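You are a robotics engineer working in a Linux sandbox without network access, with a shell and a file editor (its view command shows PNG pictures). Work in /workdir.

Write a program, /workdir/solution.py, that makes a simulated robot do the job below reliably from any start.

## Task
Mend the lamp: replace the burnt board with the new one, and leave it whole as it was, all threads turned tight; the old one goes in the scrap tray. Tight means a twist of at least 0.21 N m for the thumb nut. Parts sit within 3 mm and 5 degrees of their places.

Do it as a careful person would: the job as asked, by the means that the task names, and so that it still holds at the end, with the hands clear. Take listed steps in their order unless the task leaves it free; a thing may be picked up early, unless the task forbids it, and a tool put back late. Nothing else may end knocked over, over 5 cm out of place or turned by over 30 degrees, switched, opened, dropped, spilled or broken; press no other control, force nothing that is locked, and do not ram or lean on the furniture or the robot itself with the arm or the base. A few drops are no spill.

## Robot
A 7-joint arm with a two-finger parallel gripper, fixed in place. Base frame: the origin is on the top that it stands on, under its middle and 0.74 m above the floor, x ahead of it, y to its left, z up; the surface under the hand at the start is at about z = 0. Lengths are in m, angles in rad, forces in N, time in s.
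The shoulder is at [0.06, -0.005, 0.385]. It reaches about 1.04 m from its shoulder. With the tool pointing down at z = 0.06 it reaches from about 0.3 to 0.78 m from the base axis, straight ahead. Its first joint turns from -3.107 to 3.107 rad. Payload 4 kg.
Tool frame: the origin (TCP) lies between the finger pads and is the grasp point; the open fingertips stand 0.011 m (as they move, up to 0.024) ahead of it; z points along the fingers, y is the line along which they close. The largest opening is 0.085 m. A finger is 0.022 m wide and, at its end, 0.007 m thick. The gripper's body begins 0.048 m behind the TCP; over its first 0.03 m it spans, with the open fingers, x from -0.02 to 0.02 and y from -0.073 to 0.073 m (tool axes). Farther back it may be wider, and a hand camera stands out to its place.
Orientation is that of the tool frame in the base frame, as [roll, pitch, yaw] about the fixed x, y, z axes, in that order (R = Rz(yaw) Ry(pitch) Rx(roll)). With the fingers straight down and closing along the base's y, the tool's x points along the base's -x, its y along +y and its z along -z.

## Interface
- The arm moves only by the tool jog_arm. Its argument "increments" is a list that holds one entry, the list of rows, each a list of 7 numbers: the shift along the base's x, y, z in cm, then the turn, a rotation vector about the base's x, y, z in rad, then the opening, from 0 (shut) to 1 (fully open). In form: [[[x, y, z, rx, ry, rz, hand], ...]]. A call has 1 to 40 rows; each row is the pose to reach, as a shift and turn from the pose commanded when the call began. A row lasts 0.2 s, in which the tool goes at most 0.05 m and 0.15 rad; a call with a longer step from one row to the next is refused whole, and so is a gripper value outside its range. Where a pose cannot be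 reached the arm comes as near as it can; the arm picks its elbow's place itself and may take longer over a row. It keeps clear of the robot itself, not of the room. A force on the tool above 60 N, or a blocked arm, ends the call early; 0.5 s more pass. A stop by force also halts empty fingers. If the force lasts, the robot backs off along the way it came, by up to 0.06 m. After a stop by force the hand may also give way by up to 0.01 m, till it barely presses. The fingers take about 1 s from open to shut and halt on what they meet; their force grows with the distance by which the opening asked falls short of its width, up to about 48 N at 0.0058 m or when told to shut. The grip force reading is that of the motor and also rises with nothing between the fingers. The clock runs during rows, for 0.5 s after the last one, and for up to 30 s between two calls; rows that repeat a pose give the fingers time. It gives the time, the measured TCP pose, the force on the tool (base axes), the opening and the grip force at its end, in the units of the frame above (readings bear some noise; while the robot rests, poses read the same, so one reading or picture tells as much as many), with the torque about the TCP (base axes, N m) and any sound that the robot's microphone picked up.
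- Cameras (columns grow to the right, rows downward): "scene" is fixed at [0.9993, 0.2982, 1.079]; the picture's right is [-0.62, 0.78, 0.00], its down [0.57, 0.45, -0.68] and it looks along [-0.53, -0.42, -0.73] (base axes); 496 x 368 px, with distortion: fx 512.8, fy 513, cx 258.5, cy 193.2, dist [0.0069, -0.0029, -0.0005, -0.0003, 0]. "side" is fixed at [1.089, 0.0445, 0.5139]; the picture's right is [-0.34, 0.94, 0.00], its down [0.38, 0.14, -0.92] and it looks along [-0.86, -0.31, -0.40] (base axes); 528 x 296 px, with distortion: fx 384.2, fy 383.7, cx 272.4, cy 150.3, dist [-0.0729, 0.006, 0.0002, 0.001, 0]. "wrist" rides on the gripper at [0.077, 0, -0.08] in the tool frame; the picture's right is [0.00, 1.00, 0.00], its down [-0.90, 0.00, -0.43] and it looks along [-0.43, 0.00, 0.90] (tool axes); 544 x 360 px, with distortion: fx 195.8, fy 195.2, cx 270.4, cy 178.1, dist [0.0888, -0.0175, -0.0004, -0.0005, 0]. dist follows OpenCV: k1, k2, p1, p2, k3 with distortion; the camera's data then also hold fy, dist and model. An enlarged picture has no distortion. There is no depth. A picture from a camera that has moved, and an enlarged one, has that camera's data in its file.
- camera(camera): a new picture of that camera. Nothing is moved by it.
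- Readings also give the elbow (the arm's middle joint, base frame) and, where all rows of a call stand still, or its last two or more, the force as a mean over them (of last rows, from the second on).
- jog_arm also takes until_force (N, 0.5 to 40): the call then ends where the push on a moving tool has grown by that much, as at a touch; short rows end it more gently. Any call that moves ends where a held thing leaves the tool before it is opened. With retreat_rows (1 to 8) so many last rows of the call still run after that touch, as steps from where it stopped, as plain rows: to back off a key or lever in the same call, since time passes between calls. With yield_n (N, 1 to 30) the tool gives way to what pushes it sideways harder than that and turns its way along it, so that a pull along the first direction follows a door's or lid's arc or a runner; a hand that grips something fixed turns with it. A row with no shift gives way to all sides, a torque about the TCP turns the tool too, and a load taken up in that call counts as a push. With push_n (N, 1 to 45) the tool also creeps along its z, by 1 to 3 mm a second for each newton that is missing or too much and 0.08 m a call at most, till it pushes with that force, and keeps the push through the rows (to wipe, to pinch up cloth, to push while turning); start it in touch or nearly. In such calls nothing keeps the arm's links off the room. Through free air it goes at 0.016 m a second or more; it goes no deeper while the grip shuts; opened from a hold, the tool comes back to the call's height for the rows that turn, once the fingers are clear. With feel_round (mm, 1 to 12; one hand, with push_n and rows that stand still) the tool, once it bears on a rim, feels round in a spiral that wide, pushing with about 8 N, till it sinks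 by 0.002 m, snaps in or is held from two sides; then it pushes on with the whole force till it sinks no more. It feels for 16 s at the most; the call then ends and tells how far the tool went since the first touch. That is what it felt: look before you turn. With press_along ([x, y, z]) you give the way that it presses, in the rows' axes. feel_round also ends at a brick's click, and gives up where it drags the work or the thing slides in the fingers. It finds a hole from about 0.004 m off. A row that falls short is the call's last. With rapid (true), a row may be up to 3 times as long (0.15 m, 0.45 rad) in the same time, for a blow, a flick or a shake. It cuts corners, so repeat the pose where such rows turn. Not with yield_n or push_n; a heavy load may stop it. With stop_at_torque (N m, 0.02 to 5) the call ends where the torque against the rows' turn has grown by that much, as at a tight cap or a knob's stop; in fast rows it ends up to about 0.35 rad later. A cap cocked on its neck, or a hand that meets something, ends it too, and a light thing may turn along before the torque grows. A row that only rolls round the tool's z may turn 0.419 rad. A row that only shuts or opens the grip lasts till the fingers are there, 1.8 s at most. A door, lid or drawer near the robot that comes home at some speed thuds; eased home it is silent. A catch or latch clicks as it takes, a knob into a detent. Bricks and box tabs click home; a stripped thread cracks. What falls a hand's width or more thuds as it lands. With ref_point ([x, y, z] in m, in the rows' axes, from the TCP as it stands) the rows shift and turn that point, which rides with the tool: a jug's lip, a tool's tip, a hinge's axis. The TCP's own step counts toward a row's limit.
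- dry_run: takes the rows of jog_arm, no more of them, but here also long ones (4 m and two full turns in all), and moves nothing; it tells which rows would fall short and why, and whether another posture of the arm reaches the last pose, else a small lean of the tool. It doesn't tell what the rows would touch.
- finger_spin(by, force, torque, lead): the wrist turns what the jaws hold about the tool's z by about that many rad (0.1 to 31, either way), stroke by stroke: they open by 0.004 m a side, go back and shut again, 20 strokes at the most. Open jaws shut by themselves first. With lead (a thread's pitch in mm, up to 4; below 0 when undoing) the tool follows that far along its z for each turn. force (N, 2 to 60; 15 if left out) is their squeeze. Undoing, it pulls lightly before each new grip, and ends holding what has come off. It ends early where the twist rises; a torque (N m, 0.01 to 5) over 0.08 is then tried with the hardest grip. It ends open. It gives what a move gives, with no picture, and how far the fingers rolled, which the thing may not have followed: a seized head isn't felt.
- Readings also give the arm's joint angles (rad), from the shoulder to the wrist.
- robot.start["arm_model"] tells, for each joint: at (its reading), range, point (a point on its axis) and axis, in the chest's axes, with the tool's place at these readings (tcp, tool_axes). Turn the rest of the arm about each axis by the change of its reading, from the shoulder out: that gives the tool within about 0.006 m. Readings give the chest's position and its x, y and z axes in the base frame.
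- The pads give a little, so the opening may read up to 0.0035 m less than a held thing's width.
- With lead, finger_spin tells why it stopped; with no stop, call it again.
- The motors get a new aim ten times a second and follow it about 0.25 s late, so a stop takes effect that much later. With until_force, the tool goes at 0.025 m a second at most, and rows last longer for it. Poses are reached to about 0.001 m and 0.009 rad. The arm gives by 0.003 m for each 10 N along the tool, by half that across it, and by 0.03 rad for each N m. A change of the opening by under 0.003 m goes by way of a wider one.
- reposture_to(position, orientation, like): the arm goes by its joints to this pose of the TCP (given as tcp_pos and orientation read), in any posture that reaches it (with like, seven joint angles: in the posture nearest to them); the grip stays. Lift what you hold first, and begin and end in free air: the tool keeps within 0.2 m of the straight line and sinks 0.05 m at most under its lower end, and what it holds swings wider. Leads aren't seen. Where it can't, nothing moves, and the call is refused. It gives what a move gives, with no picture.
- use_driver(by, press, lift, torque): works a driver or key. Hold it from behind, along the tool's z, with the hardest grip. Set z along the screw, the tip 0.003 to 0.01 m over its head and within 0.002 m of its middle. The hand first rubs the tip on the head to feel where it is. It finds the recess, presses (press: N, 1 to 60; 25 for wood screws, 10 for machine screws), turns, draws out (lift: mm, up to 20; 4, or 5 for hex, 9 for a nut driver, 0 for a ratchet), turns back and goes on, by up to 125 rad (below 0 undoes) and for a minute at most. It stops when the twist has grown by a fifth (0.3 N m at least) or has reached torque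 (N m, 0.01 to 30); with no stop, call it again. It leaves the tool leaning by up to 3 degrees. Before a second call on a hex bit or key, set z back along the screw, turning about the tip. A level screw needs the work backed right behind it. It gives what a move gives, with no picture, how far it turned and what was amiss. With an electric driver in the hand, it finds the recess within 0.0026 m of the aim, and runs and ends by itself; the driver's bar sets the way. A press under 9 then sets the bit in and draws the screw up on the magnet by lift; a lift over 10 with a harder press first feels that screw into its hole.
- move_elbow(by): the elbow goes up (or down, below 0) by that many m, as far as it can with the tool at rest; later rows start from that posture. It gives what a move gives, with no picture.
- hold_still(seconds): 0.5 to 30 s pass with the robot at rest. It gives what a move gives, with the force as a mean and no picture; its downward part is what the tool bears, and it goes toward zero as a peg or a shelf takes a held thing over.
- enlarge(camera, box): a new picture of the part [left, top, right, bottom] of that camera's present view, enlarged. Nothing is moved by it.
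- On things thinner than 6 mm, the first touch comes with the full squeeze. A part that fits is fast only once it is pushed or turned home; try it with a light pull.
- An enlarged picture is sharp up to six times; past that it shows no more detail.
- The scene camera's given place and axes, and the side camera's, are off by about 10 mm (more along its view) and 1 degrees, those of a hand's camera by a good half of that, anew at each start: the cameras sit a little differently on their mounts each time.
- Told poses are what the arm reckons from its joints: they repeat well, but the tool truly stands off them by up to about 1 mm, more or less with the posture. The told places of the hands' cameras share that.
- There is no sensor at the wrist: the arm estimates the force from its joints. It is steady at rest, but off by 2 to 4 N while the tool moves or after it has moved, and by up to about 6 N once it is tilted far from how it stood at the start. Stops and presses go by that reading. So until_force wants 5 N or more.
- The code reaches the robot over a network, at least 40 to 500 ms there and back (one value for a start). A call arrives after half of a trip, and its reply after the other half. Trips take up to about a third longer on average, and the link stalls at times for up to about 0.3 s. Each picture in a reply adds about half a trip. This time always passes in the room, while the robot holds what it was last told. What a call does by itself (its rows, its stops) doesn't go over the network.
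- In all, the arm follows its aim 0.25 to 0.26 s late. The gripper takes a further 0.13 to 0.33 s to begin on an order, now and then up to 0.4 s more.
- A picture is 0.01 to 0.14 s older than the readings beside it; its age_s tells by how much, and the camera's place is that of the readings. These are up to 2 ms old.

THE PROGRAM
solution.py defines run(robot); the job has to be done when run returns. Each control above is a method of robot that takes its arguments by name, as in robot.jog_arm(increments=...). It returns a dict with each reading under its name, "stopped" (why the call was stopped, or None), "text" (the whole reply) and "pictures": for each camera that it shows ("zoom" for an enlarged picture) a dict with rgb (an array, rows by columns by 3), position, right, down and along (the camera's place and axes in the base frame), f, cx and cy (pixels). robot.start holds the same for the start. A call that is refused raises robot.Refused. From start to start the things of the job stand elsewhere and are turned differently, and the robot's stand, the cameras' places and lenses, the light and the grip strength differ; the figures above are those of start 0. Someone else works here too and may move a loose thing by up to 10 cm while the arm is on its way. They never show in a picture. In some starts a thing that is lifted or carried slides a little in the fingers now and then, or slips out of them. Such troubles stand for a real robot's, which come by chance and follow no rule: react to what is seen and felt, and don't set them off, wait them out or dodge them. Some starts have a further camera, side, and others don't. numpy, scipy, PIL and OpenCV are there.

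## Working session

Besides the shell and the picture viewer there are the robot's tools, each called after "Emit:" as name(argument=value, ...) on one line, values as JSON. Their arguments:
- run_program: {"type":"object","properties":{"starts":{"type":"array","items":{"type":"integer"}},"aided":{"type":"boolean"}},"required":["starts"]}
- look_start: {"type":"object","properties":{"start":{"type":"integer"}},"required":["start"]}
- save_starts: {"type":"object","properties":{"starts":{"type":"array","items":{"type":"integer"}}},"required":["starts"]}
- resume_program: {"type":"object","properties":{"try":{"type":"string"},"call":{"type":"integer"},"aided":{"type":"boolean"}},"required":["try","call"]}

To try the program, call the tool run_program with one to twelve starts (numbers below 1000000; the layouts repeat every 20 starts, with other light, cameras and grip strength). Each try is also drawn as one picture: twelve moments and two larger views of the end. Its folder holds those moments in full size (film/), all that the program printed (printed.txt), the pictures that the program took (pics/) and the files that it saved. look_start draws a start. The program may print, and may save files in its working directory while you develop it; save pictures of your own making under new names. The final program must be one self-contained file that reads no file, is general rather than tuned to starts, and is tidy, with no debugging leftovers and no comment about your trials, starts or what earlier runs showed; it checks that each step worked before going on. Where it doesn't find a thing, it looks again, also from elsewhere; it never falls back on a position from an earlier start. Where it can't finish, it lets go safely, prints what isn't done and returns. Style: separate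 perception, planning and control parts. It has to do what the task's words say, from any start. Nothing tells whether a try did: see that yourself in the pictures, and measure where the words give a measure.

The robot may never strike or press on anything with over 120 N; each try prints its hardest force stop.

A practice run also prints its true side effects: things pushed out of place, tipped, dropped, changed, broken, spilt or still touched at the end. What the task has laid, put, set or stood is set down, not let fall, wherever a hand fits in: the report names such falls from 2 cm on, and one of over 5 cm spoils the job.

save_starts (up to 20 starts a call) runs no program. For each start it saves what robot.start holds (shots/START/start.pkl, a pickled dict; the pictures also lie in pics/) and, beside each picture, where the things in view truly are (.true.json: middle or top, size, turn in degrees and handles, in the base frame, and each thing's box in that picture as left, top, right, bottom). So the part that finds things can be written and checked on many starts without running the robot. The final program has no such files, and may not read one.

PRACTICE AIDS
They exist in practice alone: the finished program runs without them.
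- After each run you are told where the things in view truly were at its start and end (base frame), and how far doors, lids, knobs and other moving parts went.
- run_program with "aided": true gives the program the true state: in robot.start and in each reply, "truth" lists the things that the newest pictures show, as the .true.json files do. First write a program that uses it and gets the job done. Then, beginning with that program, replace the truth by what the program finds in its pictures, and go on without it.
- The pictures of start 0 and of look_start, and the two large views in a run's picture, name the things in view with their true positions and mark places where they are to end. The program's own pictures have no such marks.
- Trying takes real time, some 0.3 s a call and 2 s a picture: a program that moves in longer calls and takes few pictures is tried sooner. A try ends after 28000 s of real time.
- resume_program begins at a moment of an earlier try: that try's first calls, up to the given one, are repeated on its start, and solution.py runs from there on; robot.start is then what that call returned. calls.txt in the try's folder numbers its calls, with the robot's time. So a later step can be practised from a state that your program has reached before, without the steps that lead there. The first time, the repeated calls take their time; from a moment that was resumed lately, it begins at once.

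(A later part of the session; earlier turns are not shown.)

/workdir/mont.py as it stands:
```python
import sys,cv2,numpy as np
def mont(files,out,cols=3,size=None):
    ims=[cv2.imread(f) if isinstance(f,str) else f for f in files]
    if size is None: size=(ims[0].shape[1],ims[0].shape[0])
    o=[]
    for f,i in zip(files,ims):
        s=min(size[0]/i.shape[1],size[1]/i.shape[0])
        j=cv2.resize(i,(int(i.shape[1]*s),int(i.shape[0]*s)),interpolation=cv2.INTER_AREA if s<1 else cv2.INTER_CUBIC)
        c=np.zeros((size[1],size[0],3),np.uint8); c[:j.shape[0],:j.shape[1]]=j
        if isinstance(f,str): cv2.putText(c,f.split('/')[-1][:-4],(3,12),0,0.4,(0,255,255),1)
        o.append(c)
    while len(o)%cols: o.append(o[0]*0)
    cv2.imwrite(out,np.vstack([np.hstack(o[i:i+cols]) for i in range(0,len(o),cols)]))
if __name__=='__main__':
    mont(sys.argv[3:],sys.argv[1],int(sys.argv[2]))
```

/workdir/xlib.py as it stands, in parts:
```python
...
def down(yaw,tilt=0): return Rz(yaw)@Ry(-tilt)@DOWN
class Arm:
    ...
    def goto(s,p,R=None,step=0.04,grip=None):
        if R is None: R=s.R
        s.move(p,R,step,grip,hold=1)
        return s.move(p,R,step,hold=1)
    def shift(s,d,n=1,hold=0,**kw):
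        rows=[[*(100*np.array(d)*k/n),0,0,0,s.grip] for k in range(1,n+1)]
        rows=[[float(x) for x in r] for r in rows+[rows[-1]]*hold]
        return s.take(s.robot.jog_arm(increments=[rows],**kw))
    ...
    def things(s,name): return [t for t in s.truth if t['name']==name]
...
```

```bash
cd /workdir; grep -v "0.415, -0.187" runs/011_start0/printed.txt | sed 's/stopped in row \([0-9]*\): the/r\1/; s/ on the tool changed by as much as was aske//' | cut -c1-170 | paste - - | cut -c1-230
```

```text
nut 0 0 t 150.8 p [0.5856, -0.1869, 0.1359] F [0.2, 0.5, -0.2] M [-0.03, -0.02, -0.16] w 0.0276 r6 force []	     thumb nut [0.585, -0.187, 0.119] 83.0 0 {}
   up t 152.1 p [0.5852, -0.1869, 0.1361] F [-0.2, 0.1, -1.0] M [-0.01, -0.05, -0.18] w 0.0276 r3 force []	nut 1 0 t 155.8 p [0.5864, -0.1867, 0.1402] F [-1.9, 0.4, -2.5] M [-0.14, -0.19, -0.04] w 0.0276 r5 force []
     thumb nut [0.586, -0.187, 0.123] 83.0 0 {}	   up t 157.1 p [0.5865, -0.1866, 0.1461] F [-1.9, 0.4, -2.9] M [-0.05, -0.3, -0.12] w 0.0276  []
nut 2 0 t 160.9 p [0.5869, -0.1869, 0.1412] F [-2.2, -0.2, -1.1] M [0.08, -0.21, -0.02] w 0.0276 r5 force []	     thumb nut [0.586, -0.187, 0.124] 82.0 0 {}
   up t 162.1 p [0.5869, -0.1872, 0.1464] F [-1.5, -0.9, -1.9] M [0.04, -0.22, -0.12] w 0.0276  []	nut 3 0 t 165.8 p [0.5892, -0.187, 0.1422] F [-1.3, 0.8, -1.4] M [0.01, -0.15, -0.14] w 0.0276 r4 force []
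     thumb nut [0.589, -0.187, 0.125] 82.0 0 {}	   up t 167.1 p [0.5888, -0.1871, 0.146] F [-0.5, 0.9, -2.3] M [-0.15, 0.06, -0.08] w 0.0276  []
nut 0 1 t 171.1 p [0.5855, -0.1868, 0.136] F [-0.3, 0.0, 0.8] M [-0.06, -0.13, -0.09] w 0.0276 r6 force []	     thumb nut [0.585, -0.187, 0.119] 82.0 0 {}
   up t 172.3 p [0.5852, -0.1865, 0.1364] F [-0.3, -0.1, -0.8] M [-0.09, -0.07, -0.1] w 0.0276 r3 force []	nut 0 2 t 176.1 p [0.5859, -0.186, 0.141] F [-1.7, 0.4, -1.4] M [0.0, -0.13, -0.09] w 0.0276 r5 force []
     thumb nut [0.585, -0.186, 0.124] 81.0 0 {}	   up t 177.4 p [0.5853, -0.1848, 0.1461] F [-1.4, 1.5, -0.6] M [-0.26, -0.16, -0.07] w 0.0276  []
nut 0 3 t 180.9 p [0.585, -0.1843, 0.1423] F [-2.0, 0.8, -0.1] M [-0.04, -0.16, -0.1] w 0.0276 r4 force []	     thumb nut [0.585, -0.184, 0.125] 82.0 0 {}
   up t 182.2 p [0.5853, -0.1842, 0.1459] F [-2.0, 0.7, -1.3] M [-0.24, -0.27, -0.06] w 0.0276  []	nut 0 0 t 186.3 p [0.5854, -0.1867, 0.1365] F [-1.1, 0.4, 0.5] M [0.04, -0.15, -0.01] w 0.0276 r6 force []
     thumb nut [0.585, -0.187, 0.119] 81.0 0 {}	   up t 187.6 p [0.5853, -0.1867, 0.1362] F [0.7, -1.5, -1.2] M [0.25, -0.07, 0.01] w 0.0272 r3 force []
nut t 194.7 p [0.5855, -0.1882, 0.1363] F [-1.3, -1.4, 0.9] M [0.01, -0.25, -0.2] w 0.0276 r6 force []	turned 0 t 198.6 p [0.5858, -0.1856, 0.1357] F [-4.0, 3.3, 0.2] M [0.0, -0.23, -0.1] w 0.0276  []
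     thumb nut [0.585, -0.187, 0.118] -43.0 0 {}	turned 1 t 209.5 p [0.5857, -0.1857, 0.1353] F [-4.0, 3.5, 0.8] M [-0.1, -0.16, -0.13] w 0.0276  []
     thumb nut [0.585, -0.187, 0.118] 98.0 0 {}	turned 2 t 220.3 p [0.5853, -0.186, 0.1344] F [-3.0, 2.8, 0.2] M [-0.05, -0.26, -0.02] w 0.0272  []
     thumb nut [0.585, -0.187, 0.117] -121.0 0 {}	turned 3 t 231.0 p [0.5854, -0.1862, 0.1344] F [-3.1, 3.0, -0.2] M [0.05, -0.28, -0.04] w 0.0272  []
     thumb nut [0.585, -0.187, 0.116] 23.0 0 {}	turned 4 t 241.2 p [0.5854, -0.186, 0.1336] F [-3.7, 0.8, -0.6] M [0.33, -0.33, -0.04] w 0.0276  []
     thumb nut [0.585, -0.187, 0.116] 165.0 0 {}	turned 5 t 251.4 p [0.5854, -0.1865, 0.1325] F [-2.5, 3.2, -1.3] M [0.08, -0.24, -0.06] w 0.0276  []
     thumb nut [0.585, -0.187, 0.115] -54.0 0 {}	turned 6 t 262.5 p [0.5855, -0.1857, 0.1322] F [-1.1, 2.2, -1.1] M [0.07, 0.07, 0.02] w 0.0272  []
     thumb nut [0.585, -0.187, 0.115] 87.0 0 {}	turned 7 t 273.2 p [0.5855, -0.1857, 0.1315] F [-3.6, 2.7, -1.2] M [-0.05, -0.35, -0.07] w 0.0276  []
     thumb nut [0.585, -0.187, 0.114] -129.0 0 {}	turned 8 t 283.5 p [0.5856, -0.1855, 0.1312] F [-3.3, 3.4, 0.8] M [0.08, -0.24, -0.1] w 0.028  []
     thumb nut [0.585, -0.187, 0.113] 13.0 0 {}	turned 9 t 294.6 p [0.5852, -0.1867, 0.1306] F [-1.3, -2.4, -0.1] M [0.03, -0.19, -0.4] w 0.0268 r13 torque grew by the amount asked; the commanded  []
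     thumb nut [0.585, -0.187, 0.113] 175.0 0 {}	 small t 295.5 p [0.5852, -0.1866, 0.1306] F [-0.5, -3.1, -0.1] M [0.07, -0.12, 0.42] w 0.0268  []
[-3.14, 0.0, -1.433] [174.0, -180.0]	 small t 296.4 p [0.5852, -0.1866, 0.1306] F [-0.2, -1.3, -0.7] M [-0.21, -0.14, 0.39] w 0.0272  []
[-3.141, 0.0, -1.482] [171.0, -180.0]	 small t 297.2 p [0.5853, -0.1862, 0.1305] F [-0.8, 0.5, -0.9] M [-0.3, -0.18, 0.59] w 0.0272  []
[-3.14, -0.002, -1.527] [171.0, -180.0]	 small t 298.1 p [0.5851, -0.1855, 0.1303] F [-1.3, 1.8, -0.9] M [-0.33, -0.11, 0.55] w 0.0276  []
[-3.14, -0.002, -1.578] [171.0, -180.0]	 small t 299.0 p [0.5852, -0.1858, 0.1303] F [-1.0, 1.7, -0.7] M [-0.38, -0.11, 0.48] w 0.0276  []
[-3.138, -0.002, -1.63] [171.0, -180.0]	 small t 299.9 p [0.5853, -0.1857, 0.1303] F [-2.0, 2.1, -0.3] M [-0.36, -0.27, 0.46] w 0.0276  []
[-3.141, 0.002, -1.684] [171.0, -180.0]	 small t 300.8 p [0.5853, -0.186, 0.1303] F [-1.8, 1.6, -0.2] M [-0.38, -0.15, 0.32] w 0.028  []
[-3.142, 0.002, -1.737] [171.0, -180.0]	 small t 301.6 p [0.5855, -0.1855, 0.1303] F [-1.4, 0.9, -0.6] M [-0.16, -0.24, 0.25] w 0.0276  []
[-3.14, 0.002, -1.787] [171.0, -180.0]	 small t 302.5 p [0.5854, -0.1859, 0.1305] F [0.5, 1.6, -1.1] M [-0.13, -0.16, 0.18] w 0.0276  []
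[-3.138, 0.003, -1.838] [171.0, -180.0]	 small t 303.4 p [0.5854, -0.1863, 0.1305] F [-0.2, 0.7, 0.2] M [-0.18, -0.09, 0.13] w 0.0276  []
[-3.14, 0.003, -1.892] [171.0, -180.0]	 small t 304.3 p [0.5856, -0.1857, 0.1305] F [1.4, 0.5, -0.9] M [-0.29, -0.12, 0.0] w 0.0272  []
[-3.137, 0.002, -1.941] [171.0, -180.0]	 small t 305.2 p [0.5857, -0.1855, 0.1305] F [0.7, 1.3, -0.5] M [-0.1, -0.34, 0.3] w 0.0268  []
[-3.138, 0.002, -1.979] [171.0, -180.0]	 small t 306.0 p [0.5856, -0.1859, 0.1305] F [-0.9, 0.1, 1.2] M [-0.22, -0.28, 0.56] w 0.0272  []
[-3.138, 0.002, -2.03] [171.0, -180.0]	 small t 307.1 p [0.5859, -0.1854, 0.1305] F [0.5, 1.4, 0.4] M [-0.18, -0.22, 0.56] w 0.0272  []
[-3.138, 0.002, -2.075] [171.0, -180.0]	 small t 308.0 p [0.5856, -0.1861, 0.1304] F [0.4, 1.4, 0.7] M [-0.03, -0.37, 0.49] w 0.0276  []
[-3.138, 0.004, -2.131] [171.0, -180.0]	 small t 308.9 p [0.5855, -0.1863, 0.1304] F [1.5, -0.2, 0.7] M [-0.12, -0.15, 0.36] w 0.0276  []
[-3.138, 0.004, -2.178] [171.0, -180.0]	 small t 309.8 p [0.5852, -0.1867, 0.1306] F [2.1, -0.1, -0.3] M [-0.07, -0.03, 0.27] w 0.028  []
[-3.137, 0.004, -2.233] [171.0, -180.0]	 small t 310.6 p [0.585, -0.1868, 0.1306] F [3.0, -0.7, -0.6] M [0.03, 0.12, 0.26] w 0.028  []
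[-3.135, 0.003, -2.281] [171.0, -180.0]	 small t 311.6 p [0.5855, -0.1863, 0.1307] F [2.7, -1.4, 0.8] M [-0.07, 0.04, 0.28] w 0.0276  []
[-3.136, 0.003, -2.333] [171.0, -180.0]	 small t 312.6 p [0.5857, -0.1862, 0.1307] F [2.0, -1.9, -0.1] M [0.06, -0.02, 0.09] w 0.0276  []
[-3.136, 0.003, -2.388] [171.0, -180.0]	 small t 313.5 p [0.5857, -0.1862, 0.1307] F [0.8, -1.9, -0.4] M [0.11, -0.25, 0.15] w 0.0272  []
[-3.137, 0.004, -2.436] [171.0, -180.0]	 small t 314.3 p [0.5858, -0.1864, 0.1305] F [1.3, -1.6, -1.3] M [-0.01, -0.2, 0.21] w 0.0272  []
[-3.136, 0.006, -2.483] [171.0, -180.0]	 small t 315.2 p [0.5858, -0.1865, 0.1305] F [1.8, -1.9, -1.7] M [-0.04, -0.07, 0.31] w 0.0268  []
[-3.138, 0.005, -2.531] [171.0, -180.0]	 small t 316.1 p [0.5861, -0.1863, 0.1305] F [3.3, -1.7, -1.8] M [-0.05, -0.17, 0.63] w 0.0272  []
[-3.137, 0.005, -2.571] [171.0, -180.0]	 small t 317.0 p [0.5856, -0.1867, 0.1305] F [2.5, -2.6, -1.7] M [0.14, 0.06, 0.47] w 0.0276  []
[-3.137, 0.007, -2.628] [171.0, -180.0]	 small t 317.9 p [0.5851, -0.1867, 0.1304] F [2.2, -1.7, -1.5] M [0.03, 0.01, 0.36] w 0.0276  []
[-3.136, 0.007, -2.679] [171.0, -180.0]	 small t 318.8 p [0.5849, -0.1868, 0.1303] F [1.9, -1.7, -1.7] M [0.01, -0.07, 0.44] w 0.0276  []
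[-3.137, 0.007, -2.73] [171.0, -180.0]	 small t 319.6 p [0.5854, -0.1866, 0.1303] F [2.0, -1.2, -1.7] M [-0.16, -0.05, 0.35] w 0.028  []
[-3.135, 0.007, -2.782] [171.0, -180.0]	 small t 320.5 p [0.585, -0.1868, 0.1302] F [0.9, -1.2, -1.2] M [-0.11, -0.15, 0.26] w 0.0276  []
[-3.138, 0.005, -2.833] [171.0, -180.0]	 small t 321.4 p [0.5852, -0.1867, 0.1302] F [-0.2, -1.4, -1.8] M [-0.08, -0.22, 0.19] w 0.0276  []
[-3.136, 0.005, -2.884] [171.0, -180.0]	
```

```bash
cd /workdir
cat > solution.py <<'EOF'
import sys,time; sys.path.insert(0,'/workdir')
from xlib import *
PI=np.pi
def run(robot):
    a=Arm(robot); a.grip=0
    c=np.array([0.5852,-0.187])
    a.goto([*c,0.15],down(PI))
    for dx,dy in [(1.3,0),(0,-2),(-2,1.5),(0,0)]:
        a.goto([c[0]+dx*1e-3,c[1]+dy*1e-3,0.146],down(PI))
        a.shift([0,0,-0.018],6,until_force=7); print('nut',dx,dy,a.r['t'],a.p,a.things('thumb nut')[0]['centre'])
        a.shift([0,0,0],3,push_n=10,feel_round=3); print('   ',a.r['t'],a.p,a.r['force'],a.things('thumb nut')[0],[l for l in a.r['text'].split('\n')[12:]])
        a.shift([0,0,0.01],3,until_force=8); print('   up',a.p,(a.r['stopped'] or '')[:40])
        a.shift([0,0,0.006],3,until_force=25); print('   up',a.p,a.r['force'],(a.r['stopped'] or '')[:40])
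EOF
```

```text
(no output)
```

Emit:
resume_program(try="009_start0", call=64, aided=true)

```text
start 0: the program ran to its end; ended at 209 s after 26 calls; force stops 0; side effects: uv nut0 is still touched; picture: runs/012_start0/film.png
truly, at the start (base frame, m): board middle [0.49, -0.325, 0.009], turned 53.0 degrees; reflector middle [0.5, -0.187, 0.08], turned -180.0 degrees; lamp window middle [0.5, -0.187, 0.093], turned -180.0 degrees; amber shield middle [0.5, -0.187, 0.096], turned -180.0 degrees; thumb nut middle [0.585, -0.187, 0.113], turned -180.0 degrees; thumb nut middle [0.415, -0.187, 0.113], turned -180.0 degrees; burnt board middle [0.5, -0.187, 0.064], turned -180.0 degrees; scrap top [0.12, -0.24, 0.004], turned -180.0 degrees; lid middle [0.22, -0.05, 0.164], turned 173.0 degrees; full ink bottle middle [0.22, -0.05, 0.084], turned 173.0 degrees
truly, at the end (base frame, m): board middle [0.49, -0.325, 0.009], turned 53.0 degrees; reflector middle [0.5, -0.187, 0.08], turned -180.0 degrees; lamp window middle [0.5, -0.187, 0.093], turned -180.0 degrees; amber shield middle [0.5, -0.187, 0.096], turned -180.0 degrees; thumb nut middle [0.585, -0.187, 0.119], turned 78.0 degrees; thumb nut middle [0.415, -0.187, 0.113], turned -180.0 degrees; burnt board middle [0.5, -0.187, 0.064], turned -180.0 degrees; scrap top [0.12, -0.24, 0.004], turned -180.0 degrees; lid middle [0.22, -0.05, 0.164], turned 173.0 degrees; full ink bottle middle [0.22, -0.05, 0.084], turned 173.0 degrees; leaflet middle [0.376, -0.538, 0.133], turned 172.0 degrees
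nut 1.3 0 150.5 [ 0.5864 -0.1867  0.1409] [0.586, -0.187, 0.124]
    157.1 [ 0.586  -0.187   0.1358] [-2.3, 0.5, -0.5] {'name': 'thumb nut', 'centre': [0.585, -0.187, 0.119], 'size': [0.028, 0.028, 0.02], 'yaw': 83.0, 'tilt': 0, 'foot_top_z': [0.109, 0.129]} ['chest position: [0.0002, -0.0001, 0.3849]', 'chest axes: [[1.0, 0.0, 0.0], [0.0, 1.0, 0.0], [0.0, 0.0, 1.0]]', 'stopped in row 3: it sank and bears again, or is held from two sides; the commanded pose is now the measured one']
   up [ 0.5861 -0.1871  0.136 ] stopped in row 3: the force on the tool 
   up [ 0.5858 -0.1867  0.1418] [-0.3, 0.3, -1.4] 
nut 0 -2 163.2 [ 0.5851 -0.1879  0.1412] [0.585, -0.188, 0.124]
    171.7 [ 0.5857 -0.1869  0.1359] [-0.7, 2.3, 0.4] {'name': 'thumb nut', 'centre': [0.585, -0.187, 0.119], 'size': [0.028, 0.028, 0.02], 'yaw': 81.0, 'tilt': 0, 'foot_top_z': [0.109, 0.129]} ['chest position: [0.0002, -0.0001, 0.3849]', 'chest axes: [[1.0, 0.0, 0.0], [0.0, 1.0, 0.0], [0.0, 0.0, 1.0]]', 'stopped in row 3: it sank and bears again, or is held from two sides; the commanded pose is now the measured one']
   up [ 0.5857 -0.187   0.136 ] stopped in row 3: the force on the tool 
   up [ 0.5853 -0.187   0.1422] [-1.6, 1.2, -0.4] 
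nut -2 1.5 178.1 [ 0.5833 -0.1852  0.1421] [0.583, -0.185, 0.125]
    182.1 [ 0.5855 -0.1869  0.136 ] [-1.1, 0.0, 0.0] {'name': 'thumb nut', 'centre': [0.585, -0.187, 0.119], 'size': [0.028, 0.028, 0.02], 'yaw': 79.0, 'tilt': 0, 'foot_top_z': [0.109, 0.129]} ['chest position: [0.0002, -0.0001, 0.3849]', 'chest axes: [[1.0, 0.0, 0.0], [0.0, 1.0, 0.0], [0.0, 0.0, 1.0]]', 'stopped in row 3: it sank and bears again, or is held from two sides; the commanded pose is now the measured one']
   up [ 0.5855 -0.1869  0.136 ] stopped in row 3: the force on the tool 
   up [ 0.5855 -0.1869  0.136 ] [2.8, -0.9, -12.4] 
nut 0 0 188.7 [ 0.5845 -0.1867  0.1386] [0.585, -0.187, 0.119]
    206.0 [ 0.584  -0.1867  0.138 ] [1.0, -1.0, 7.2] {'name': 'thumb nut', 'centre': [0.585, -0.187, 0.119], 'size': [0.028, 0.028, 0.02], 'yaw': 78.0, 'tilt': 0, 'foot_top_z': [0.109, 0.129]} ['chest position: [0.0002, -0.0001, 0.3849]', 'chest axes: [[1.0, 0.0, 0.0001], [0.0, 1.0, 0.0], [-0.0001, 0.0, 1.0]]']
   up [ 0.584  -0.1867  0.138 ] stopped in row 3: the force on the tool 
   up [ 0.5839 -0.1868  0.138 ] [9.3, -2.8, -14.3]
```

```bash
cd /workdir; sed "s/'size.*'yaw'//; s/'foot_top_z[^}]*}//" runs/012_start0/printed.txt | cut -c1-420
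```

```text
nut 1.3 0 150.5 [ 0.5864 -0.1867  0.1409] [0.586, -0.187, 0.124]
    157.1 [ 0.586  -0.187   0.1358] [-2.3, 0.5, -0.5] {'name': 'thumb nut', 'centre': [0.585, -0.187, 0.119], : 83.0, 'tilt': 0,  ['chest position: [0.0002, -0.0001, 0.3849]', 'chest axes: [[1.0, 0.0, 0.0], [0.0, 1.0, 0.0], [0.0, 0.0, 1.0]]', 'stopped in row 3: it sank and bears again, or is held from two sides; the commanded pose is now the measured one']
   up [ 0.5861 -0.1871  0.136 ] stopped in row 3: the force on the tool 
   up [ 0.5858 -0.1867  0.1418] [-0.3, 0.3, -1.4] 
nut 0 -2 163.2 [ 0.5851 -0.1879  0.1412] [0.585, -0.188, 0.124]
    171.7 [ 0.5857 -0.1869  0.1359] [-0.7, 2.3, 0.4] {'name': 'thumb nut', 'centre': [0.585, -0.187, 0.119], : 81.0, 'tilt': 0,  ['chest position: [0.0002, -0.0001, 0.3849]', 'chest axes: [[1.0, 0.0, 0.0], [0.0, 1.0, 0.0], [0.0, 0.0, 1.0]]', 'stopped in row 3: it sank and bears again, or is held from two sides; the commanded pose is now the measured one']
   up [ 0.5857 -0.187   0.136 ] stopped in row 3: the force on the tool 
   up [ 0.5853 -0.187   0.1422] [-1.6, 1.2, -0.4] 
nut -2 1.5 178.1 [ 0.5833 -0.1852  0.1421] [0.583, -0.185, 0.125]
    182.1 [ 0.5855 -0.1869  0.136 ] [-1.1, 0.0, 0.0] {'name': 'thumb nut', 'centre': [0.585, -0.187, 0.119], : 79.0, 'tilt': 0,  ['chest position: [0.0002, -0.0001, 0.3849]', 'chest axes: [[1.0, 0.0, 0.0], [0.0, 1.0, 0.0], [0.0, 0.0, 1.0]]', 'stopped in row 3: it sank and bears again, or is held from two sides; the commanded pose is now the measured one']
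   up [ 0.5855 -0.1869  0.136 ] stopped in row 3: the force on the tool 
   up [ 0.5855 -0.1869  0.136 ] [2.8, -0.9, -12.4] 
nut 0 0 188.7 [ 0.5845 -0.1867  0.1386] [0.585, -0.187, 0.119]
    206.0 [ 0.584  -0.1867  0.138 ] [1.0, -1.0, 7.2] {'name': 'thumb nut', 'centre': [0.585, -0.187, 0.119], : 78.0, 'tilt': 0,  ['chest position: [0.0002, -0.0001, 0.3849]', 'chest axes: [[1.0, 0.0, 0.0001], [0.0, 1.0, 0.0], [-0.0001, 0.0, 1.0]]']
   up [ 0.584  -0.1867  0.138 ] stopped in row 3: the force on the tool 
   up [ 0.5839 -0.1868  0.138 ] [9.3, -2.8, -14.3] 
```

```bash
cd /workdir
mkdir -p src; cat > src/00_head.py <<'EOF'
"""Mend the UV lamp: take it apart, swap the burnt board for the new one and build it up again.

Perception fits wire models of the parts to the wrist camera's pictures, planning picks grasps,
parking places and paths, control moves the arm, and the job strings the steps together.
Lengths are in metres and angles in radians; a pose is a 4 x 4 matrix in the base frame.
"""
import itertools

import cv2
import numpy as np
from scipy import ndimage
from scipy.spatial.transform import Rotation

MM = 0.001
DEG = np.pi / 180
X, Y, Z = np.eye(3)


class Trouble(Exception):
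    """A step did not work out and may be tried again."""


class GiveUp(Exception):
    """The job cannot be finished."""


# ======================================================================================
# Geometry
# ======================================================================================

def turn(vector):
    return cv2.Rodrigues(np.asarray(vector, float))[0]


def turn_between(start, end):
    """The rotation vector, in base axes, that takes one pose's axes to another's."""
    return Rotation.from_matrix(end[:3, :3] @ start[:3, :3].T).as_rotvec()


def pose(position=(0, 0, 0), rotation=np.eye(3)):
    result = np.eye(4)
    result[:3, :3], result[:3, 3] = rotation, position
    return result


def flat_pose(x, y, z, yaw):
    return pose((x, y, z), turn(Z * yaw))


def inverse(p):
    return pose(-p[:3, :3].T @ p[:3, 3], p[:3, :3].T)


def apply(p, points):
    return np.asarray(points) @ p[:3, :3].T + p[:3, 3]


def shifted(p, shift):
    return pose(p[:3, 3] + shift, p[:3, :3])


def at_height(p, z):
    return shifted(p, Z * (z - p[2, 3]))


def turned(p, vector, about=None):
    """The pose turned about base axes through a point (its own origin unless given)."""
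    about = p[:3, 3] if about is None else np.asarray(about)
    rotation = turn(vector)
    return pose(about + rotation @ (p[:3, 3] - about), rotation @ p[:3, :3])


def nudged(p, twist):
    """The pose shifted by twist[:3] and turned by twist[3:], both in its own axes."""
    return p @ pose(twist[:3], turn(twist[3:6]))


def unit(vector):
    return np.asarray(vector, float) / max(np.linalg.norm(vector), 1e-12)


def wrap(angle):
    return (angle + np.pi) % (2 * np.pi) - np.pi


def bearing(vector):
    return float(np.arctan2(vector[1], vector[0]))


def heading(angle):
    return np.array([np.cos(angle), np.sin(angle), 0.0])


def angle_between(a, b):
    return float(np.arccos(np.clip(unit(a) @ unit(b), -1, 1)))


def distance(a, b):
    return float(np.linalg.norm(a[:3, 3] - b[:3, 3]))


def box_corners(low, high):
    return np.array(list(itertools.product(*zip(low, high))), float)


def box_points(low, high, step):
    """A lattice that fills a box."""
    axes = [np.linspace(a, b, int(np.ceil(abs(b - a) / step)) + 1) for a, b in zip(low, high)]
    return np.stack(np.meshgrid(*axes, indexing="ij"), -1).reshape(-1, 3)


def hand_pose(position, yaw, lean=0.0):
    """Fingers down, the camera's side towards yaw, the fingertips leaning that way by lean."""
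    return pose(position, turn(Z * yaw) @ turn(-Y * lean) @ np.diag([1.0, -1.0, -1.0]))


EOF
cat > src/10_models.py <<'EOF'
# ======================================================================================
# The things: the lamp's parts and the hand
# ======================================================================================

BASE_SIZE = np.array([0.22, 0.08, 0.055])
STUD_X, STUD_TOP = 0.085, 0.115
PIN_X, PIN_TOP = 0.055, 0.063
TRAY_SIZE, TRAY_FLOOR = np.array([0.19, 0.11, 0.03]), 0.004
THREAD_PITCH = 1 * MM
TIGHT_TORQUE = 0.21
FULL_OPENING = 0.085


class Wires:
    """Points along a thing's edges, each with its tangent and the normals of its two faces."""

    def __init__(self):
        self.rows = np.zeros((0, 4, 3))

    def line(self, start, end, face, other_face, step=4 * MM):
        start, end = np.asarray(start, float), np.asarray(end, float)
        count = max(2, int(np.linalg.norm(end - start) / step))
        shares = (np.arange(count) + 1) / (count + 1)
        rows = [(start + s * (end - start), unit(end - start), face, other_face) for s in shares]
        self.rows = np.concatenate([self.rows, rows])
        return self

    def box(self, low, high):
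        bounds = np.array([low, high], float)
        for along, a, b in ((0, 1, 2), (1, 2, 0), (2, 0, 1)):
            for i, j in itertools.product((0, 1), repeat=2):
                ends = bounds.copy()
                ends[:, a], ends[:, b] = bounds[i, a], bounds[j, b]
                faces = np.eye(3)[a] * (2 * i - 1), np.eye(3)[b] * (2 * j - 1)
                self.line(*ends, *faces, step=6 * MM if along == 0 else 2.5 * MM)
        return self

    def ring(self, centre, radius, face, count, rim=False):
        """A circle round z: the rim of a cylinder, or else the mouth of a hole."""
        spokes = [heading(a) for a in np.arange(count) * 2 * np.pi / count]
        rows = [(np.add(centre, radius * s), np.cross(Z, s), face, s if rim else face) for s in spokes]
        self.rows = np.concatenate([self.rows, rows])
        return self

    def frame(self, half_x, half_y, z, face):
        """A rectangle drawn on a face."""
        corners = np.array([(1, 1), (-1, 1), (-1, -1), (1, -1), (1, 1)]) * (half_x, half_y)
        for a, b in zip(corners, corners[1:]):
            self.line((*a, z), (*b, z), face, face, step=6 * MM)
        return self


class Shape:
    """A kind of part, about the middle of its box: x along its length, z up."""

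    def __init__(self, size, tint, wires, solids=None):
        self.size, self.tint, self.wires = np.array(size), tint, wires.rows
        self.half = self.size / 2
        self.solids = solids or [box_corners(-self.half, self.half)]
        self.corners = np.concatenate(self.solids)
        self.body = box_points(-self.half, self.half, 0.012)
        self.round = size[0] == size[1]


def bar_shape(size, tint, hole_x, hole_radius):
    half = np.array(size) / 2
    wires = Wires().box(-half, half)
    for end, face in itertools.product((-1, 1), repeat=2):
        wires.ring((end * hole_x, 0, face * half[2]), hole_radius, face * Z, 10)
    return Shape(size, tint, wires)


def shield_shape():
    """A plate with a skirt down each long side."""
    size, plate, skirt = np.array([0.21, 0.058, 0.014]), 4 * MM, 4 * MM
    half = size / 2
    under = half[2] - plate
    wires = Wires()
    for s in (-1, 1):
        for z, face in ((half[2], Z), (-half[2], -Z)):
            wires.line((-half[0], s * half[1], z), (half[0], s * half[1], z), face, s * Y, step=6 * MM)
        for z, face in ((half[2], Z), (under, -Z)):
            inner = half[1] - skirt
            wires.line((s * half[0], -inner, z), (s * half[0], inner, z), face, s * X, step=2.5 * MM)
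            wires.ring((s * STUD_X, 0, z), 4 * MM, face, 10)
    solids = [box_corners((-half[0], -half[1], under), half)]
    solids += [box_corners((-half[0], s * (half[1] - skirt), -half[2]), (half[0], s * half[1], under)) for s in (-1, 1)]
    return Shape(size, "amber", wires, solids)


def nut_shape():
    """A knurled head on a short collar."""
    head, collar, top, neck = 13.7 * MM, 7 * MM, 10 * MM, -3 * MM
    wires = Wires().ring(top * Z, head, Z, 28, rim=True).ring(neck * Z, head, -Z, 28, rim=True)
    wires.ring(top * Z, 3 * MM, Z, 12)
    spokes = np.array([heading(a) for a in np.arange(16) * np.pi / 8])
    solids = [np.concatenate([spokes * r + Z * z for z in span]) for r, span in ((head, (neck, top)), (collar, (-top, neck)))]
    return Shape((0.028, 0.028, 0.02), "black", wires, solids)


BOARD = bar_shape((0.13, 0.036, 0.018), "copper", PIN_X, 3.5 * MM)
REFLECTOR = bar_shape((0.196, 0.048, 0.014), "metal", STUD_X, 4 * MM)
WINDOW = bar_shape((0.196, 0.048, 0.012), "blue", STUD_X, 4 * MM)
SHIELD = shield_shape()
NUT = nut_shape()

# Height of each part's middle in the lamp as built.
SEAT_HEIGHT = {BOARD: 0.064, REFLECTOR: 0.080, WINDOW: 0.093, SHIELD: 0.096, NUT: 0.113}


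def fingertip_reach(opening):
    """How far the fingertips stand ahead of the TCP; they swing forward as the fingers close."""
    swing = opening / 0.1143 - 0.094
    return 0.011 + 0.055 * (np.sqrt(1 - swing ** 2) - 0.76)


def finger_solids(opening):
    """Convex pieces, in the tool frame, that cover the fingers and the palm."""
    gap, tip = opening / 2, fingertip_reach(opening)
    solids = [box_corners((-0.02, -0.035, -0.1), (0.02, 0.035, -0.048))]
    for side in (np.array([1, 1, 1]), np.array([1, -1, 1])):
        pad = box_corners((-0.011, gap, tip - 0.04), (0.011, gap + 0.007, tip))
        backing = box_corners((-0.011, gap + 0.004, tip - 0.04), (0.011, gap + 0.014, tip - 0.012))
        joint = box_corners((-0.02, gap + 0.001, tip - 0.055), (0.02, gap + 0.028, tip - 0.04))
        knuckle = box_corners((-0.02, 0.01, -0.1), (0.02, 0.068, -0.07))
        solids += [np.concatenate([pad, backing]) * side, np.concatenate([joint, knuckle]) * side]
    return solids


EOF
cat > src/20_vision.py <<'EOF'
# ======================================================================================
# Perception: pictures and edge fitting
# ======================================================================================

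def sample(image, pixels):
    """The image's values at (column, row) positions of any leading shape, interpolated."""
    flat = np.nan_to_num(pixels.reshape(-1, 2), nan=-1.0).astype(np.float32)
    count = len(flat)
    grid = np.resize(flat, (count // 1024 + 1, 1024, 2))
    values = cv2.remap(image, grid, None, cv2.INTER_LINEAR, borderMode=cv2.BORDER_CONSTANT)
    return values.reshape(-1, *image.shape[2:])[:count].reshape(pixels.shape[:-1] + image.shape[2:])


class View:
    """One picture with its camera. told is the camera's pose as reported, pose the best estimate."""

    def __init__(self, picture):
        self.rgb = picture["rgb"].astype(np.float32)
        self.focal = np.array([picture["f"], picture.get("fy", picture["f"])])
        self.centre = np.array([picture["cx"], picture["cy"]])
        self.dist = np.array(picture.get("dist", np.zeros(5)), float)
        axes = np.array([picture["right"], picture["down"], picture["along"]]).T
        self.told = pose(picture["position"], Rotation.from_matrix(axes).as_matrix())
        self.pose = self.told
        self.tool = None
        self.open = np.ones(self.rgb.shape[:2], np.float32)
        self.maps = {}

    def project(self, points, camera=None):
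        """Pixels of base-frame points; points behind or far beside the camera fall off the picture."""
        camera = self.pose if camera is None else camera
        local = (np.asarray(points) - camera[:3, 3]) @ camera[:3, :3]
        depth = np.maximum(local[..., 2], 1e-3)
        x, y = local[..., 0] / depth, local[..., 1] / depth
        square = np.minimum(x * x + y * y, 3.0)
        k1, k2, p1, p2, k3 = self.dist
        radial = 1 + square * (k1 + square * (k2 + square * k3))
        u = x * radial + 2 * p1 * x * y + p2 * (square + 2 * x * x)
        v = y * radial + p1 * (square + 2 * y * y) + 2 * p2 * x * y
        pixels = np.clip(np.stack([u, v], -1) * self.focal + self.centre, -5000, 5000)
        return np.where(local[..., 2:] > 1e-3, pixels, -5000.0)

    def rays(self, pixels):
        """Directions, in the base frame, in which these pixels look."""
        matrix = np.array([[self.focal[0], 0, self.centre[0]], [0, self.focal[1], self.centre[1]], [0, 0, 1]])
        flat = cv2.undistortPoints(np.asarray(pixels, float).reshape(-1, 1, 2), matrix, self.dist)[:, 0]
        return np.column_stack([flat, np.ones(len(flat))]) @ self.pose[:3, :3].T

    def on_level(self, pixels, z):
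        """Where the pixels' rays meet a level plane."""
        rays, eye = self.rays(pixels), self.pose[:3, 3]
        return eye + rays * ((z - eye[2]) / np.minimum(rays[:, 2], -1e-3))[:, None]

    def paint(self, solids):
        """The mask of convex solids, given by their corners in the base frame."""
        mask = np.zeros(self.rgb.shape[:2], np.uint8)
        for corners in solids:
            pairs = np.array(list(itertools.combinations(corners, 2))) if len(corners) <= 16 else None
            points = corners if pairs is None else np.concatenate([corners, pairs.mean(1)])
            ahead = (points - self.pose[:3, 3]) @ self.pose[:3, 2] > 5 * MM
            if ahead.sum() >= 3:
                hull = cv2.convexHull(np.round(self.project(points[ahead]) * 8).astype(np.int32))
                cv2.fillConvexPoly(mask, hull, 1, shift=3)
        return mask

    def hide(self, solids, margin=3):
        mask = cv2.dilate(self.paint(solids), np.ones((2 * margin + 1,) * 2, np.uint8))
        self.open = self.open * (1 - mask)

    def shows(self, pixels):
        return sample(self.open, pixels) > 0.99


# The mix of red, green and blue that rises from a part's surroundings into the part.
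TINT_MIX = {"amber": (1, -0.3, -0.7), "copper": (1, -0.2, -0.8), "blue": (-1, 0.2, 0.8), "red": (1, -0.8, -0.2)}


def visible_wires(shape, place, view, camera=None):
    """The wire points that face the camera: their indices, pixels, normals and whether they are outline.

    The normals lie in the picture; on the outline they point away from the part.
    """
    camera = view.pose if camera is None else camera
    points, tangents, faces, others = shape.wires.transpose(1, 0, 2)
    sight = apply(inverse(place), camera[:3, 3]) - points
    sight /= np.linalg.norm(sight, axis=1, keepdims=True)
    facing, other_facing = (sight * faces).sum(1), (sight * others).sum(1)
    outline = (facing > 0) != (other_facing > 0)
    index = np.flatnonzero(outline | (np.minimum(facing, other_facing) > 0.25))
    pixels, along, out = (view.project(apply(place, points[index] + step), camera)
                          for step in (0, MM * tangents[index], MM * (faces + others)[index]))
    along -= pixels
    normals = along[:, ::-1] * (1, -1) / np.maximum(np.linalg.norm(along, axis=1, keepdims=True), 1e-6)
    normals *= np.where(((out - pixels) * normals).sum(1) < 0, -1, 1)[:, None]
    shown = view.shows(pixels + 2 * normals) & view.shows(pixels - 2 * normals)
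    return index[shown], pixels[shown], normals[shown], outline[index][shown]


def search_edges(view, shape, pixels, normals, outline, reach):
    """For each wire point, the offset along its normal to the likeliest edge, and that edge's contrast."""
    step = 0.5
    offsets = np.arange(-reach - 1, reach + 1.01, step)
    spots = pixels[:, None] + offsets[None, :, None] * normals[:, None]
    colours = sample(view.rgb, spots)
    slope = colours[:, 2:] - colours[:, :-2]
    contrast = np.linalg.norm(slope, axis=2)
    if shape.tint in TINT_MIX:
        inward = -slope @ np.array(TINT_MIX[shape.tint], np.float32)
        contrast = np.where(outline[:, None], contrast * np.clip(0.25 + 3 * inward / (contrast + 2), 0.25, 1), contrast)
    shown = view.shows(spots)
    contrast = contrast * (shown[:, 2:] & shown[:, :-2])
    before, middle, after = contrast[:, :-2], contrast[:, 1:-1], contrast[:, 2:]
    offsets = offsets[2:-2]
    peaks = np.sqrt(middle) * ((middle >= before) & (middle >= after)) * np.exp(-0.5 * (offsets / reach) ** 2)
    rows, best = np.arange(len(pixels)), peaks.argmax(1)
    a, b, c = before[rows, best], middle[rows, best], after[rows, best]
    fine = np.clip(0.5 * (a - c) / np.minimum(a - 2 * b + c, -1e-3), -0.5, 0.5)
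    return offsets[best] + step * fine, b * (peaks[rows, best] > 0)


def fit_edges(scene, spread, reaches):
    """Finds the parameters that lay the wire models on the pictures' edges.

    scene(parameters) lists (view, camera pose, shape, shape's pose); the parameters start at zero and
    are expected within spread. Returns them with the share of the outline that lies on an edge.
    """
    spread = np.asarray(spread, float)
    scaled, support = np.zeros(len(spread)), 0.0
    for reach in reaches:
        matches, hits = [], []
        for number, (view, camera, shape, place) in enumerate(scene(scaled * spread)):
            index, pixels, normals, outline = visible_wires(shape, place, view, camera)
            if len(index):
                offset, contrast = search_edges(view, shape, pixels, normals, outline, reach)
                weight = np.clip((contrast - 3) / 12, 0, 1) * np.where(outline, 1.0, 0.4)
                matches.append((number, shape.wires[index, 0], normals, (pixels * normals).sum(1) + offset, weight))
                hits.append(((np.abs(offset) < 1) & (contrast > 6))[outline])
        if not matches:
            return scaled * spread, 0.0
        hits = np.concatenate(hits)
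        support = hits.sum() / max(len(hits), 12)

        def misfit(values):
            items = scene(values * spread)
            return np.concatenate([(items[n][0].project(apply(items[n][3], points), items[n][1]) * normals).sum(1) - goal
                                   for n, points, normals, goal, _ in matches])

        weights = np.concatenate([match[4] for match in matches])
        residual = misfit(scaled)
        slopes = np.stack([(misfit(scaled + 1e-3 * e) - residual) / 1e-3 for e in np.eye(len(scaled))], 1)
        change = np.zeros(len(scaled))
        for softness in np.geomspace(reach, max(0.25 * reach, 0.4), 5):
            trust = weights / (1 + ((residual + slopes @ change) / softness) ** 2) ** 2
            weighted = slopes * trust[:, None]
            change = -np.linalg.solve(weighted.T @ slopes + np.eye(len(scaled)), weighted.T @ residual + scaled)
        scaled = scaled + change
    return scaled * spread, float(support)


def fit_pose(shape, guess, views, spread, reaches=(6, 4, 3, 2, 2)):
    """Refines a part's pose; spread says how far it may shift along and turn about its own axes."""
    twist, support = fit_edges(lambda t: [(v, v.pose, shape, nudged(guess, t)) for v in views], spread, reaches)
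    return nudged(guess, twist), support


def calibrate(views, lamp, mount_error):
    """The closed lamp's pose and the wrist camera's error on its mount, from views all round it."""
    def unpack(values):
        return nudged(lamp, np.r_[values[:3], 0, 0, values[3]]), nudged(mount_error, values[4:])

    def scene(values):
        place, error = unpack(values)
        things = [(SHIELD, place @ pose(Z * SEAT_HEIGHT[SHIELD]))]
        things += [(NUT, place @ pose((s * STUD_X, 0, SEAT_HEIGHT[NUT]))) for s in (-1, 1)]
        return [(view, view.told @ error, *thing) for view in views for thing in things]

    spread = [0.02, 0.02, 0.3 * MM, 5 * DEG] + [6 * MM] * 3 + [0.7 * DEG] * 3
    values, support = fit_edges(scene, spread, (12, 10, 8, 6, 4, 3, 2, 2, 1.5))
    return (*unpack(values), support)


EOF
cat > build.py <<'EOF'
import glob,sys
dev='--dev' in sys.argv
src=''.join(open(f).read() for f in sorted(glob.glob('/workdir/src/*.py')) if dev or 'dev' not in f)
out=[a for a in sys.argv[1:] if not a.startswith('--')]
open(out[0] if out else '/workdir/solution.py','w').write(src.rstrip()+'\n')
EOF
cat > dev.py <<'EOF'
import subprocess,json,pickle,glob,os,time
subprocess.run(['python3','/workdir/build.py','/workdir/tmp/core.py'])
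import sys; sys.path.insert(0,'/workdir/tmp')
from core import *
from mont import mont
np.set_printoptions(precision=4,suppress=True,linewidth=180)
MOUNT=pose((0.077,0,-0.08),Rotation.from_matrix(np.array([[0,1,0],[-0.9021,0,-0.4315],[-0.4315,0,0.9021]]).T).as_matrix())
def loadpic(path):
    d=json.load(open(path[:-4]+'.json')); d['rgb']=cv2.imread(path)[:,:,::-1].copy(); return d
def load(path,err=np.eye(4),opening=None):
    v=View(loadpic(path))
    if 'wrist' in path or opening is not None:
        v.pose=v.told@err; v.tool=v.told@inverse(MOUNT)
        if opening is not None: v.hide([apply(v.tool,s) for s in finger_solids(opening)])
    return v
def draw(v,things,k=2,shade=True):
    im=v.rgb[:,:,::-1].copy()
    if shade: im=im*(0.6+0.4*v.open[:,:,None])+np.array([40,0,40])*(1-v.open[:,:,None])
    im=cv2.resize(np.clip(im,0,255).astype(np.uint8),None,fx=k,fy=k,interpolation=cv2.INTER_CUBIC)
    for sh,pl in things:
        idx,px,n,o=visible_wires(sh,pl,v)
        for p,oo in zip(px,o): cv2.circle(im,tuple(int(round(c)) for c in ((p+0.5)*k-0.5)*8),8,(0,255,0) if oo else (255,255,0),-1,cv2.LINE_AA,3)
    return im
def desc(p):
    return 'p=%s yaw=%.2f tilt=%.2f'%(np.round(p[:3,3]*1000,2),bearing(p[:3,0])/DEG,angle_between(p[:3,2],Z)/DEG)
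def twist(p): return np.r_[p[:3,3]*1000,Rotation.from_matrix(p[:3,:3]).as_rotvec()/DEG].round(2)
EOF
cat > t1.py <<'EOF'
from dev import *
P='runs/009_start0/pics/'
vs=[load(P+f'{n:03d}_wrist.png',opening=0.085) for n in (5,9,12,16,20)]
t=time.time()
lamp,err,sup=calibrate(vs,flat_pose(0.503,-0.185,0,0.02),np.eye(4))
print(desc(lamp),twist(err),sup,time.time()-t)
for sub in ([0,1,2,4],[1,2,4],[0,2,4],[2,3,4],[0,1]):
    l2,e2,s2=calibrate([vs[i] for i in sub],flat_pose(0.503,-0.185,0,0.02),np.eye(4)); print(sub,desc(l2),twist(e2),s2)
np.save('tmp/err0.npy',err)
vs=[load(P+f'{n:03d}_wrist.png',err,opening=0.085) for n in (9,12)]
th=[(SHIELD,lamp@pose(Z*0.096))]+[(NUT,lamp@pose((s*STUD_X,0,0.113))) for s in (-1,1)]
ims=[draw(v,th) for v in vs]
for n,sh,w in ((206,WINDOW,0.0646),(234,REFLECTOR,0.048),(259,BOARD,0.036),(183,SHIELD,0.058)):
    v=load(P+f'{n:03d}_wrist.png',err,w)
    p,s=fit_pose(sh,lamp@pose(Z*SEAT_HEIGHT[sh]),[v],[0.003]*3+[2*DEG]*3); print(n,desc(p),s)
    ims.append(draw(v,[(sh,p)]))
mont([i[:,200:900] for i in ims],'tmp/m.png',3)
EOF
python3 t1.py
```

```text
p=[ 501.06 -186.69   -0.02] yaw=0.18 tilt=0.00 [ 1.45 -0.88 -7.1  -0.03  0.66  0.21] 0.8315151515151515 0.21056389808654785
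[0, 1, 2, 4] p=[ 501.11 -186.69   -0.02] yaw=0.16 tilt=0.00 [ 1.42 -0.65 -7.11  0.03  0.67  0.23] 0.8209408194233687
[1, 2, 4] p=[ 501.1  -186.68   -0.02] yaw=0.14 tilt=0.00 [ 1.28 -1.2  -7.12 -0.13  0.71  0.26] 0.77079107505071
[0, 2, 4] p=[ 501.21 -186.66   -0.02] yaw=0.23 tilt=0.00 [ 2.14 -0.29 -7.    0.14  0.52  0.17] 0.8012170385395537
[2, 3, 4] p=[ 501.08 -186.66   -0.02] yaw=0.16 tilt=0.00 [ 1.29 -1.14 -7.02 -0.11  0.72  0.25] 0.77079107505071
[0, 1] p=[ 497.36 -185.49   -0.01] yaw=0.13 tilt=0.00 [ 0.38  2.3  -5.52 -0.05  0.6   0.25] 0.9246987951807228
206 p=[ 500.89 -186.71   93.51] yaw=0.22 tilt=0.34 1.0
234 p=[ 500.85 -186.95   81.2 ] yaw=0.19 tilt=0.34 0.8928571428571429
259 p=[ 497.28 -185.55   60.63] yaw=0.07 tilt=0.51 0.6792452830188679
183 p=[ 501.36 -187.65   95.86] yaw=0.10 tilt=0.23 1.0
```

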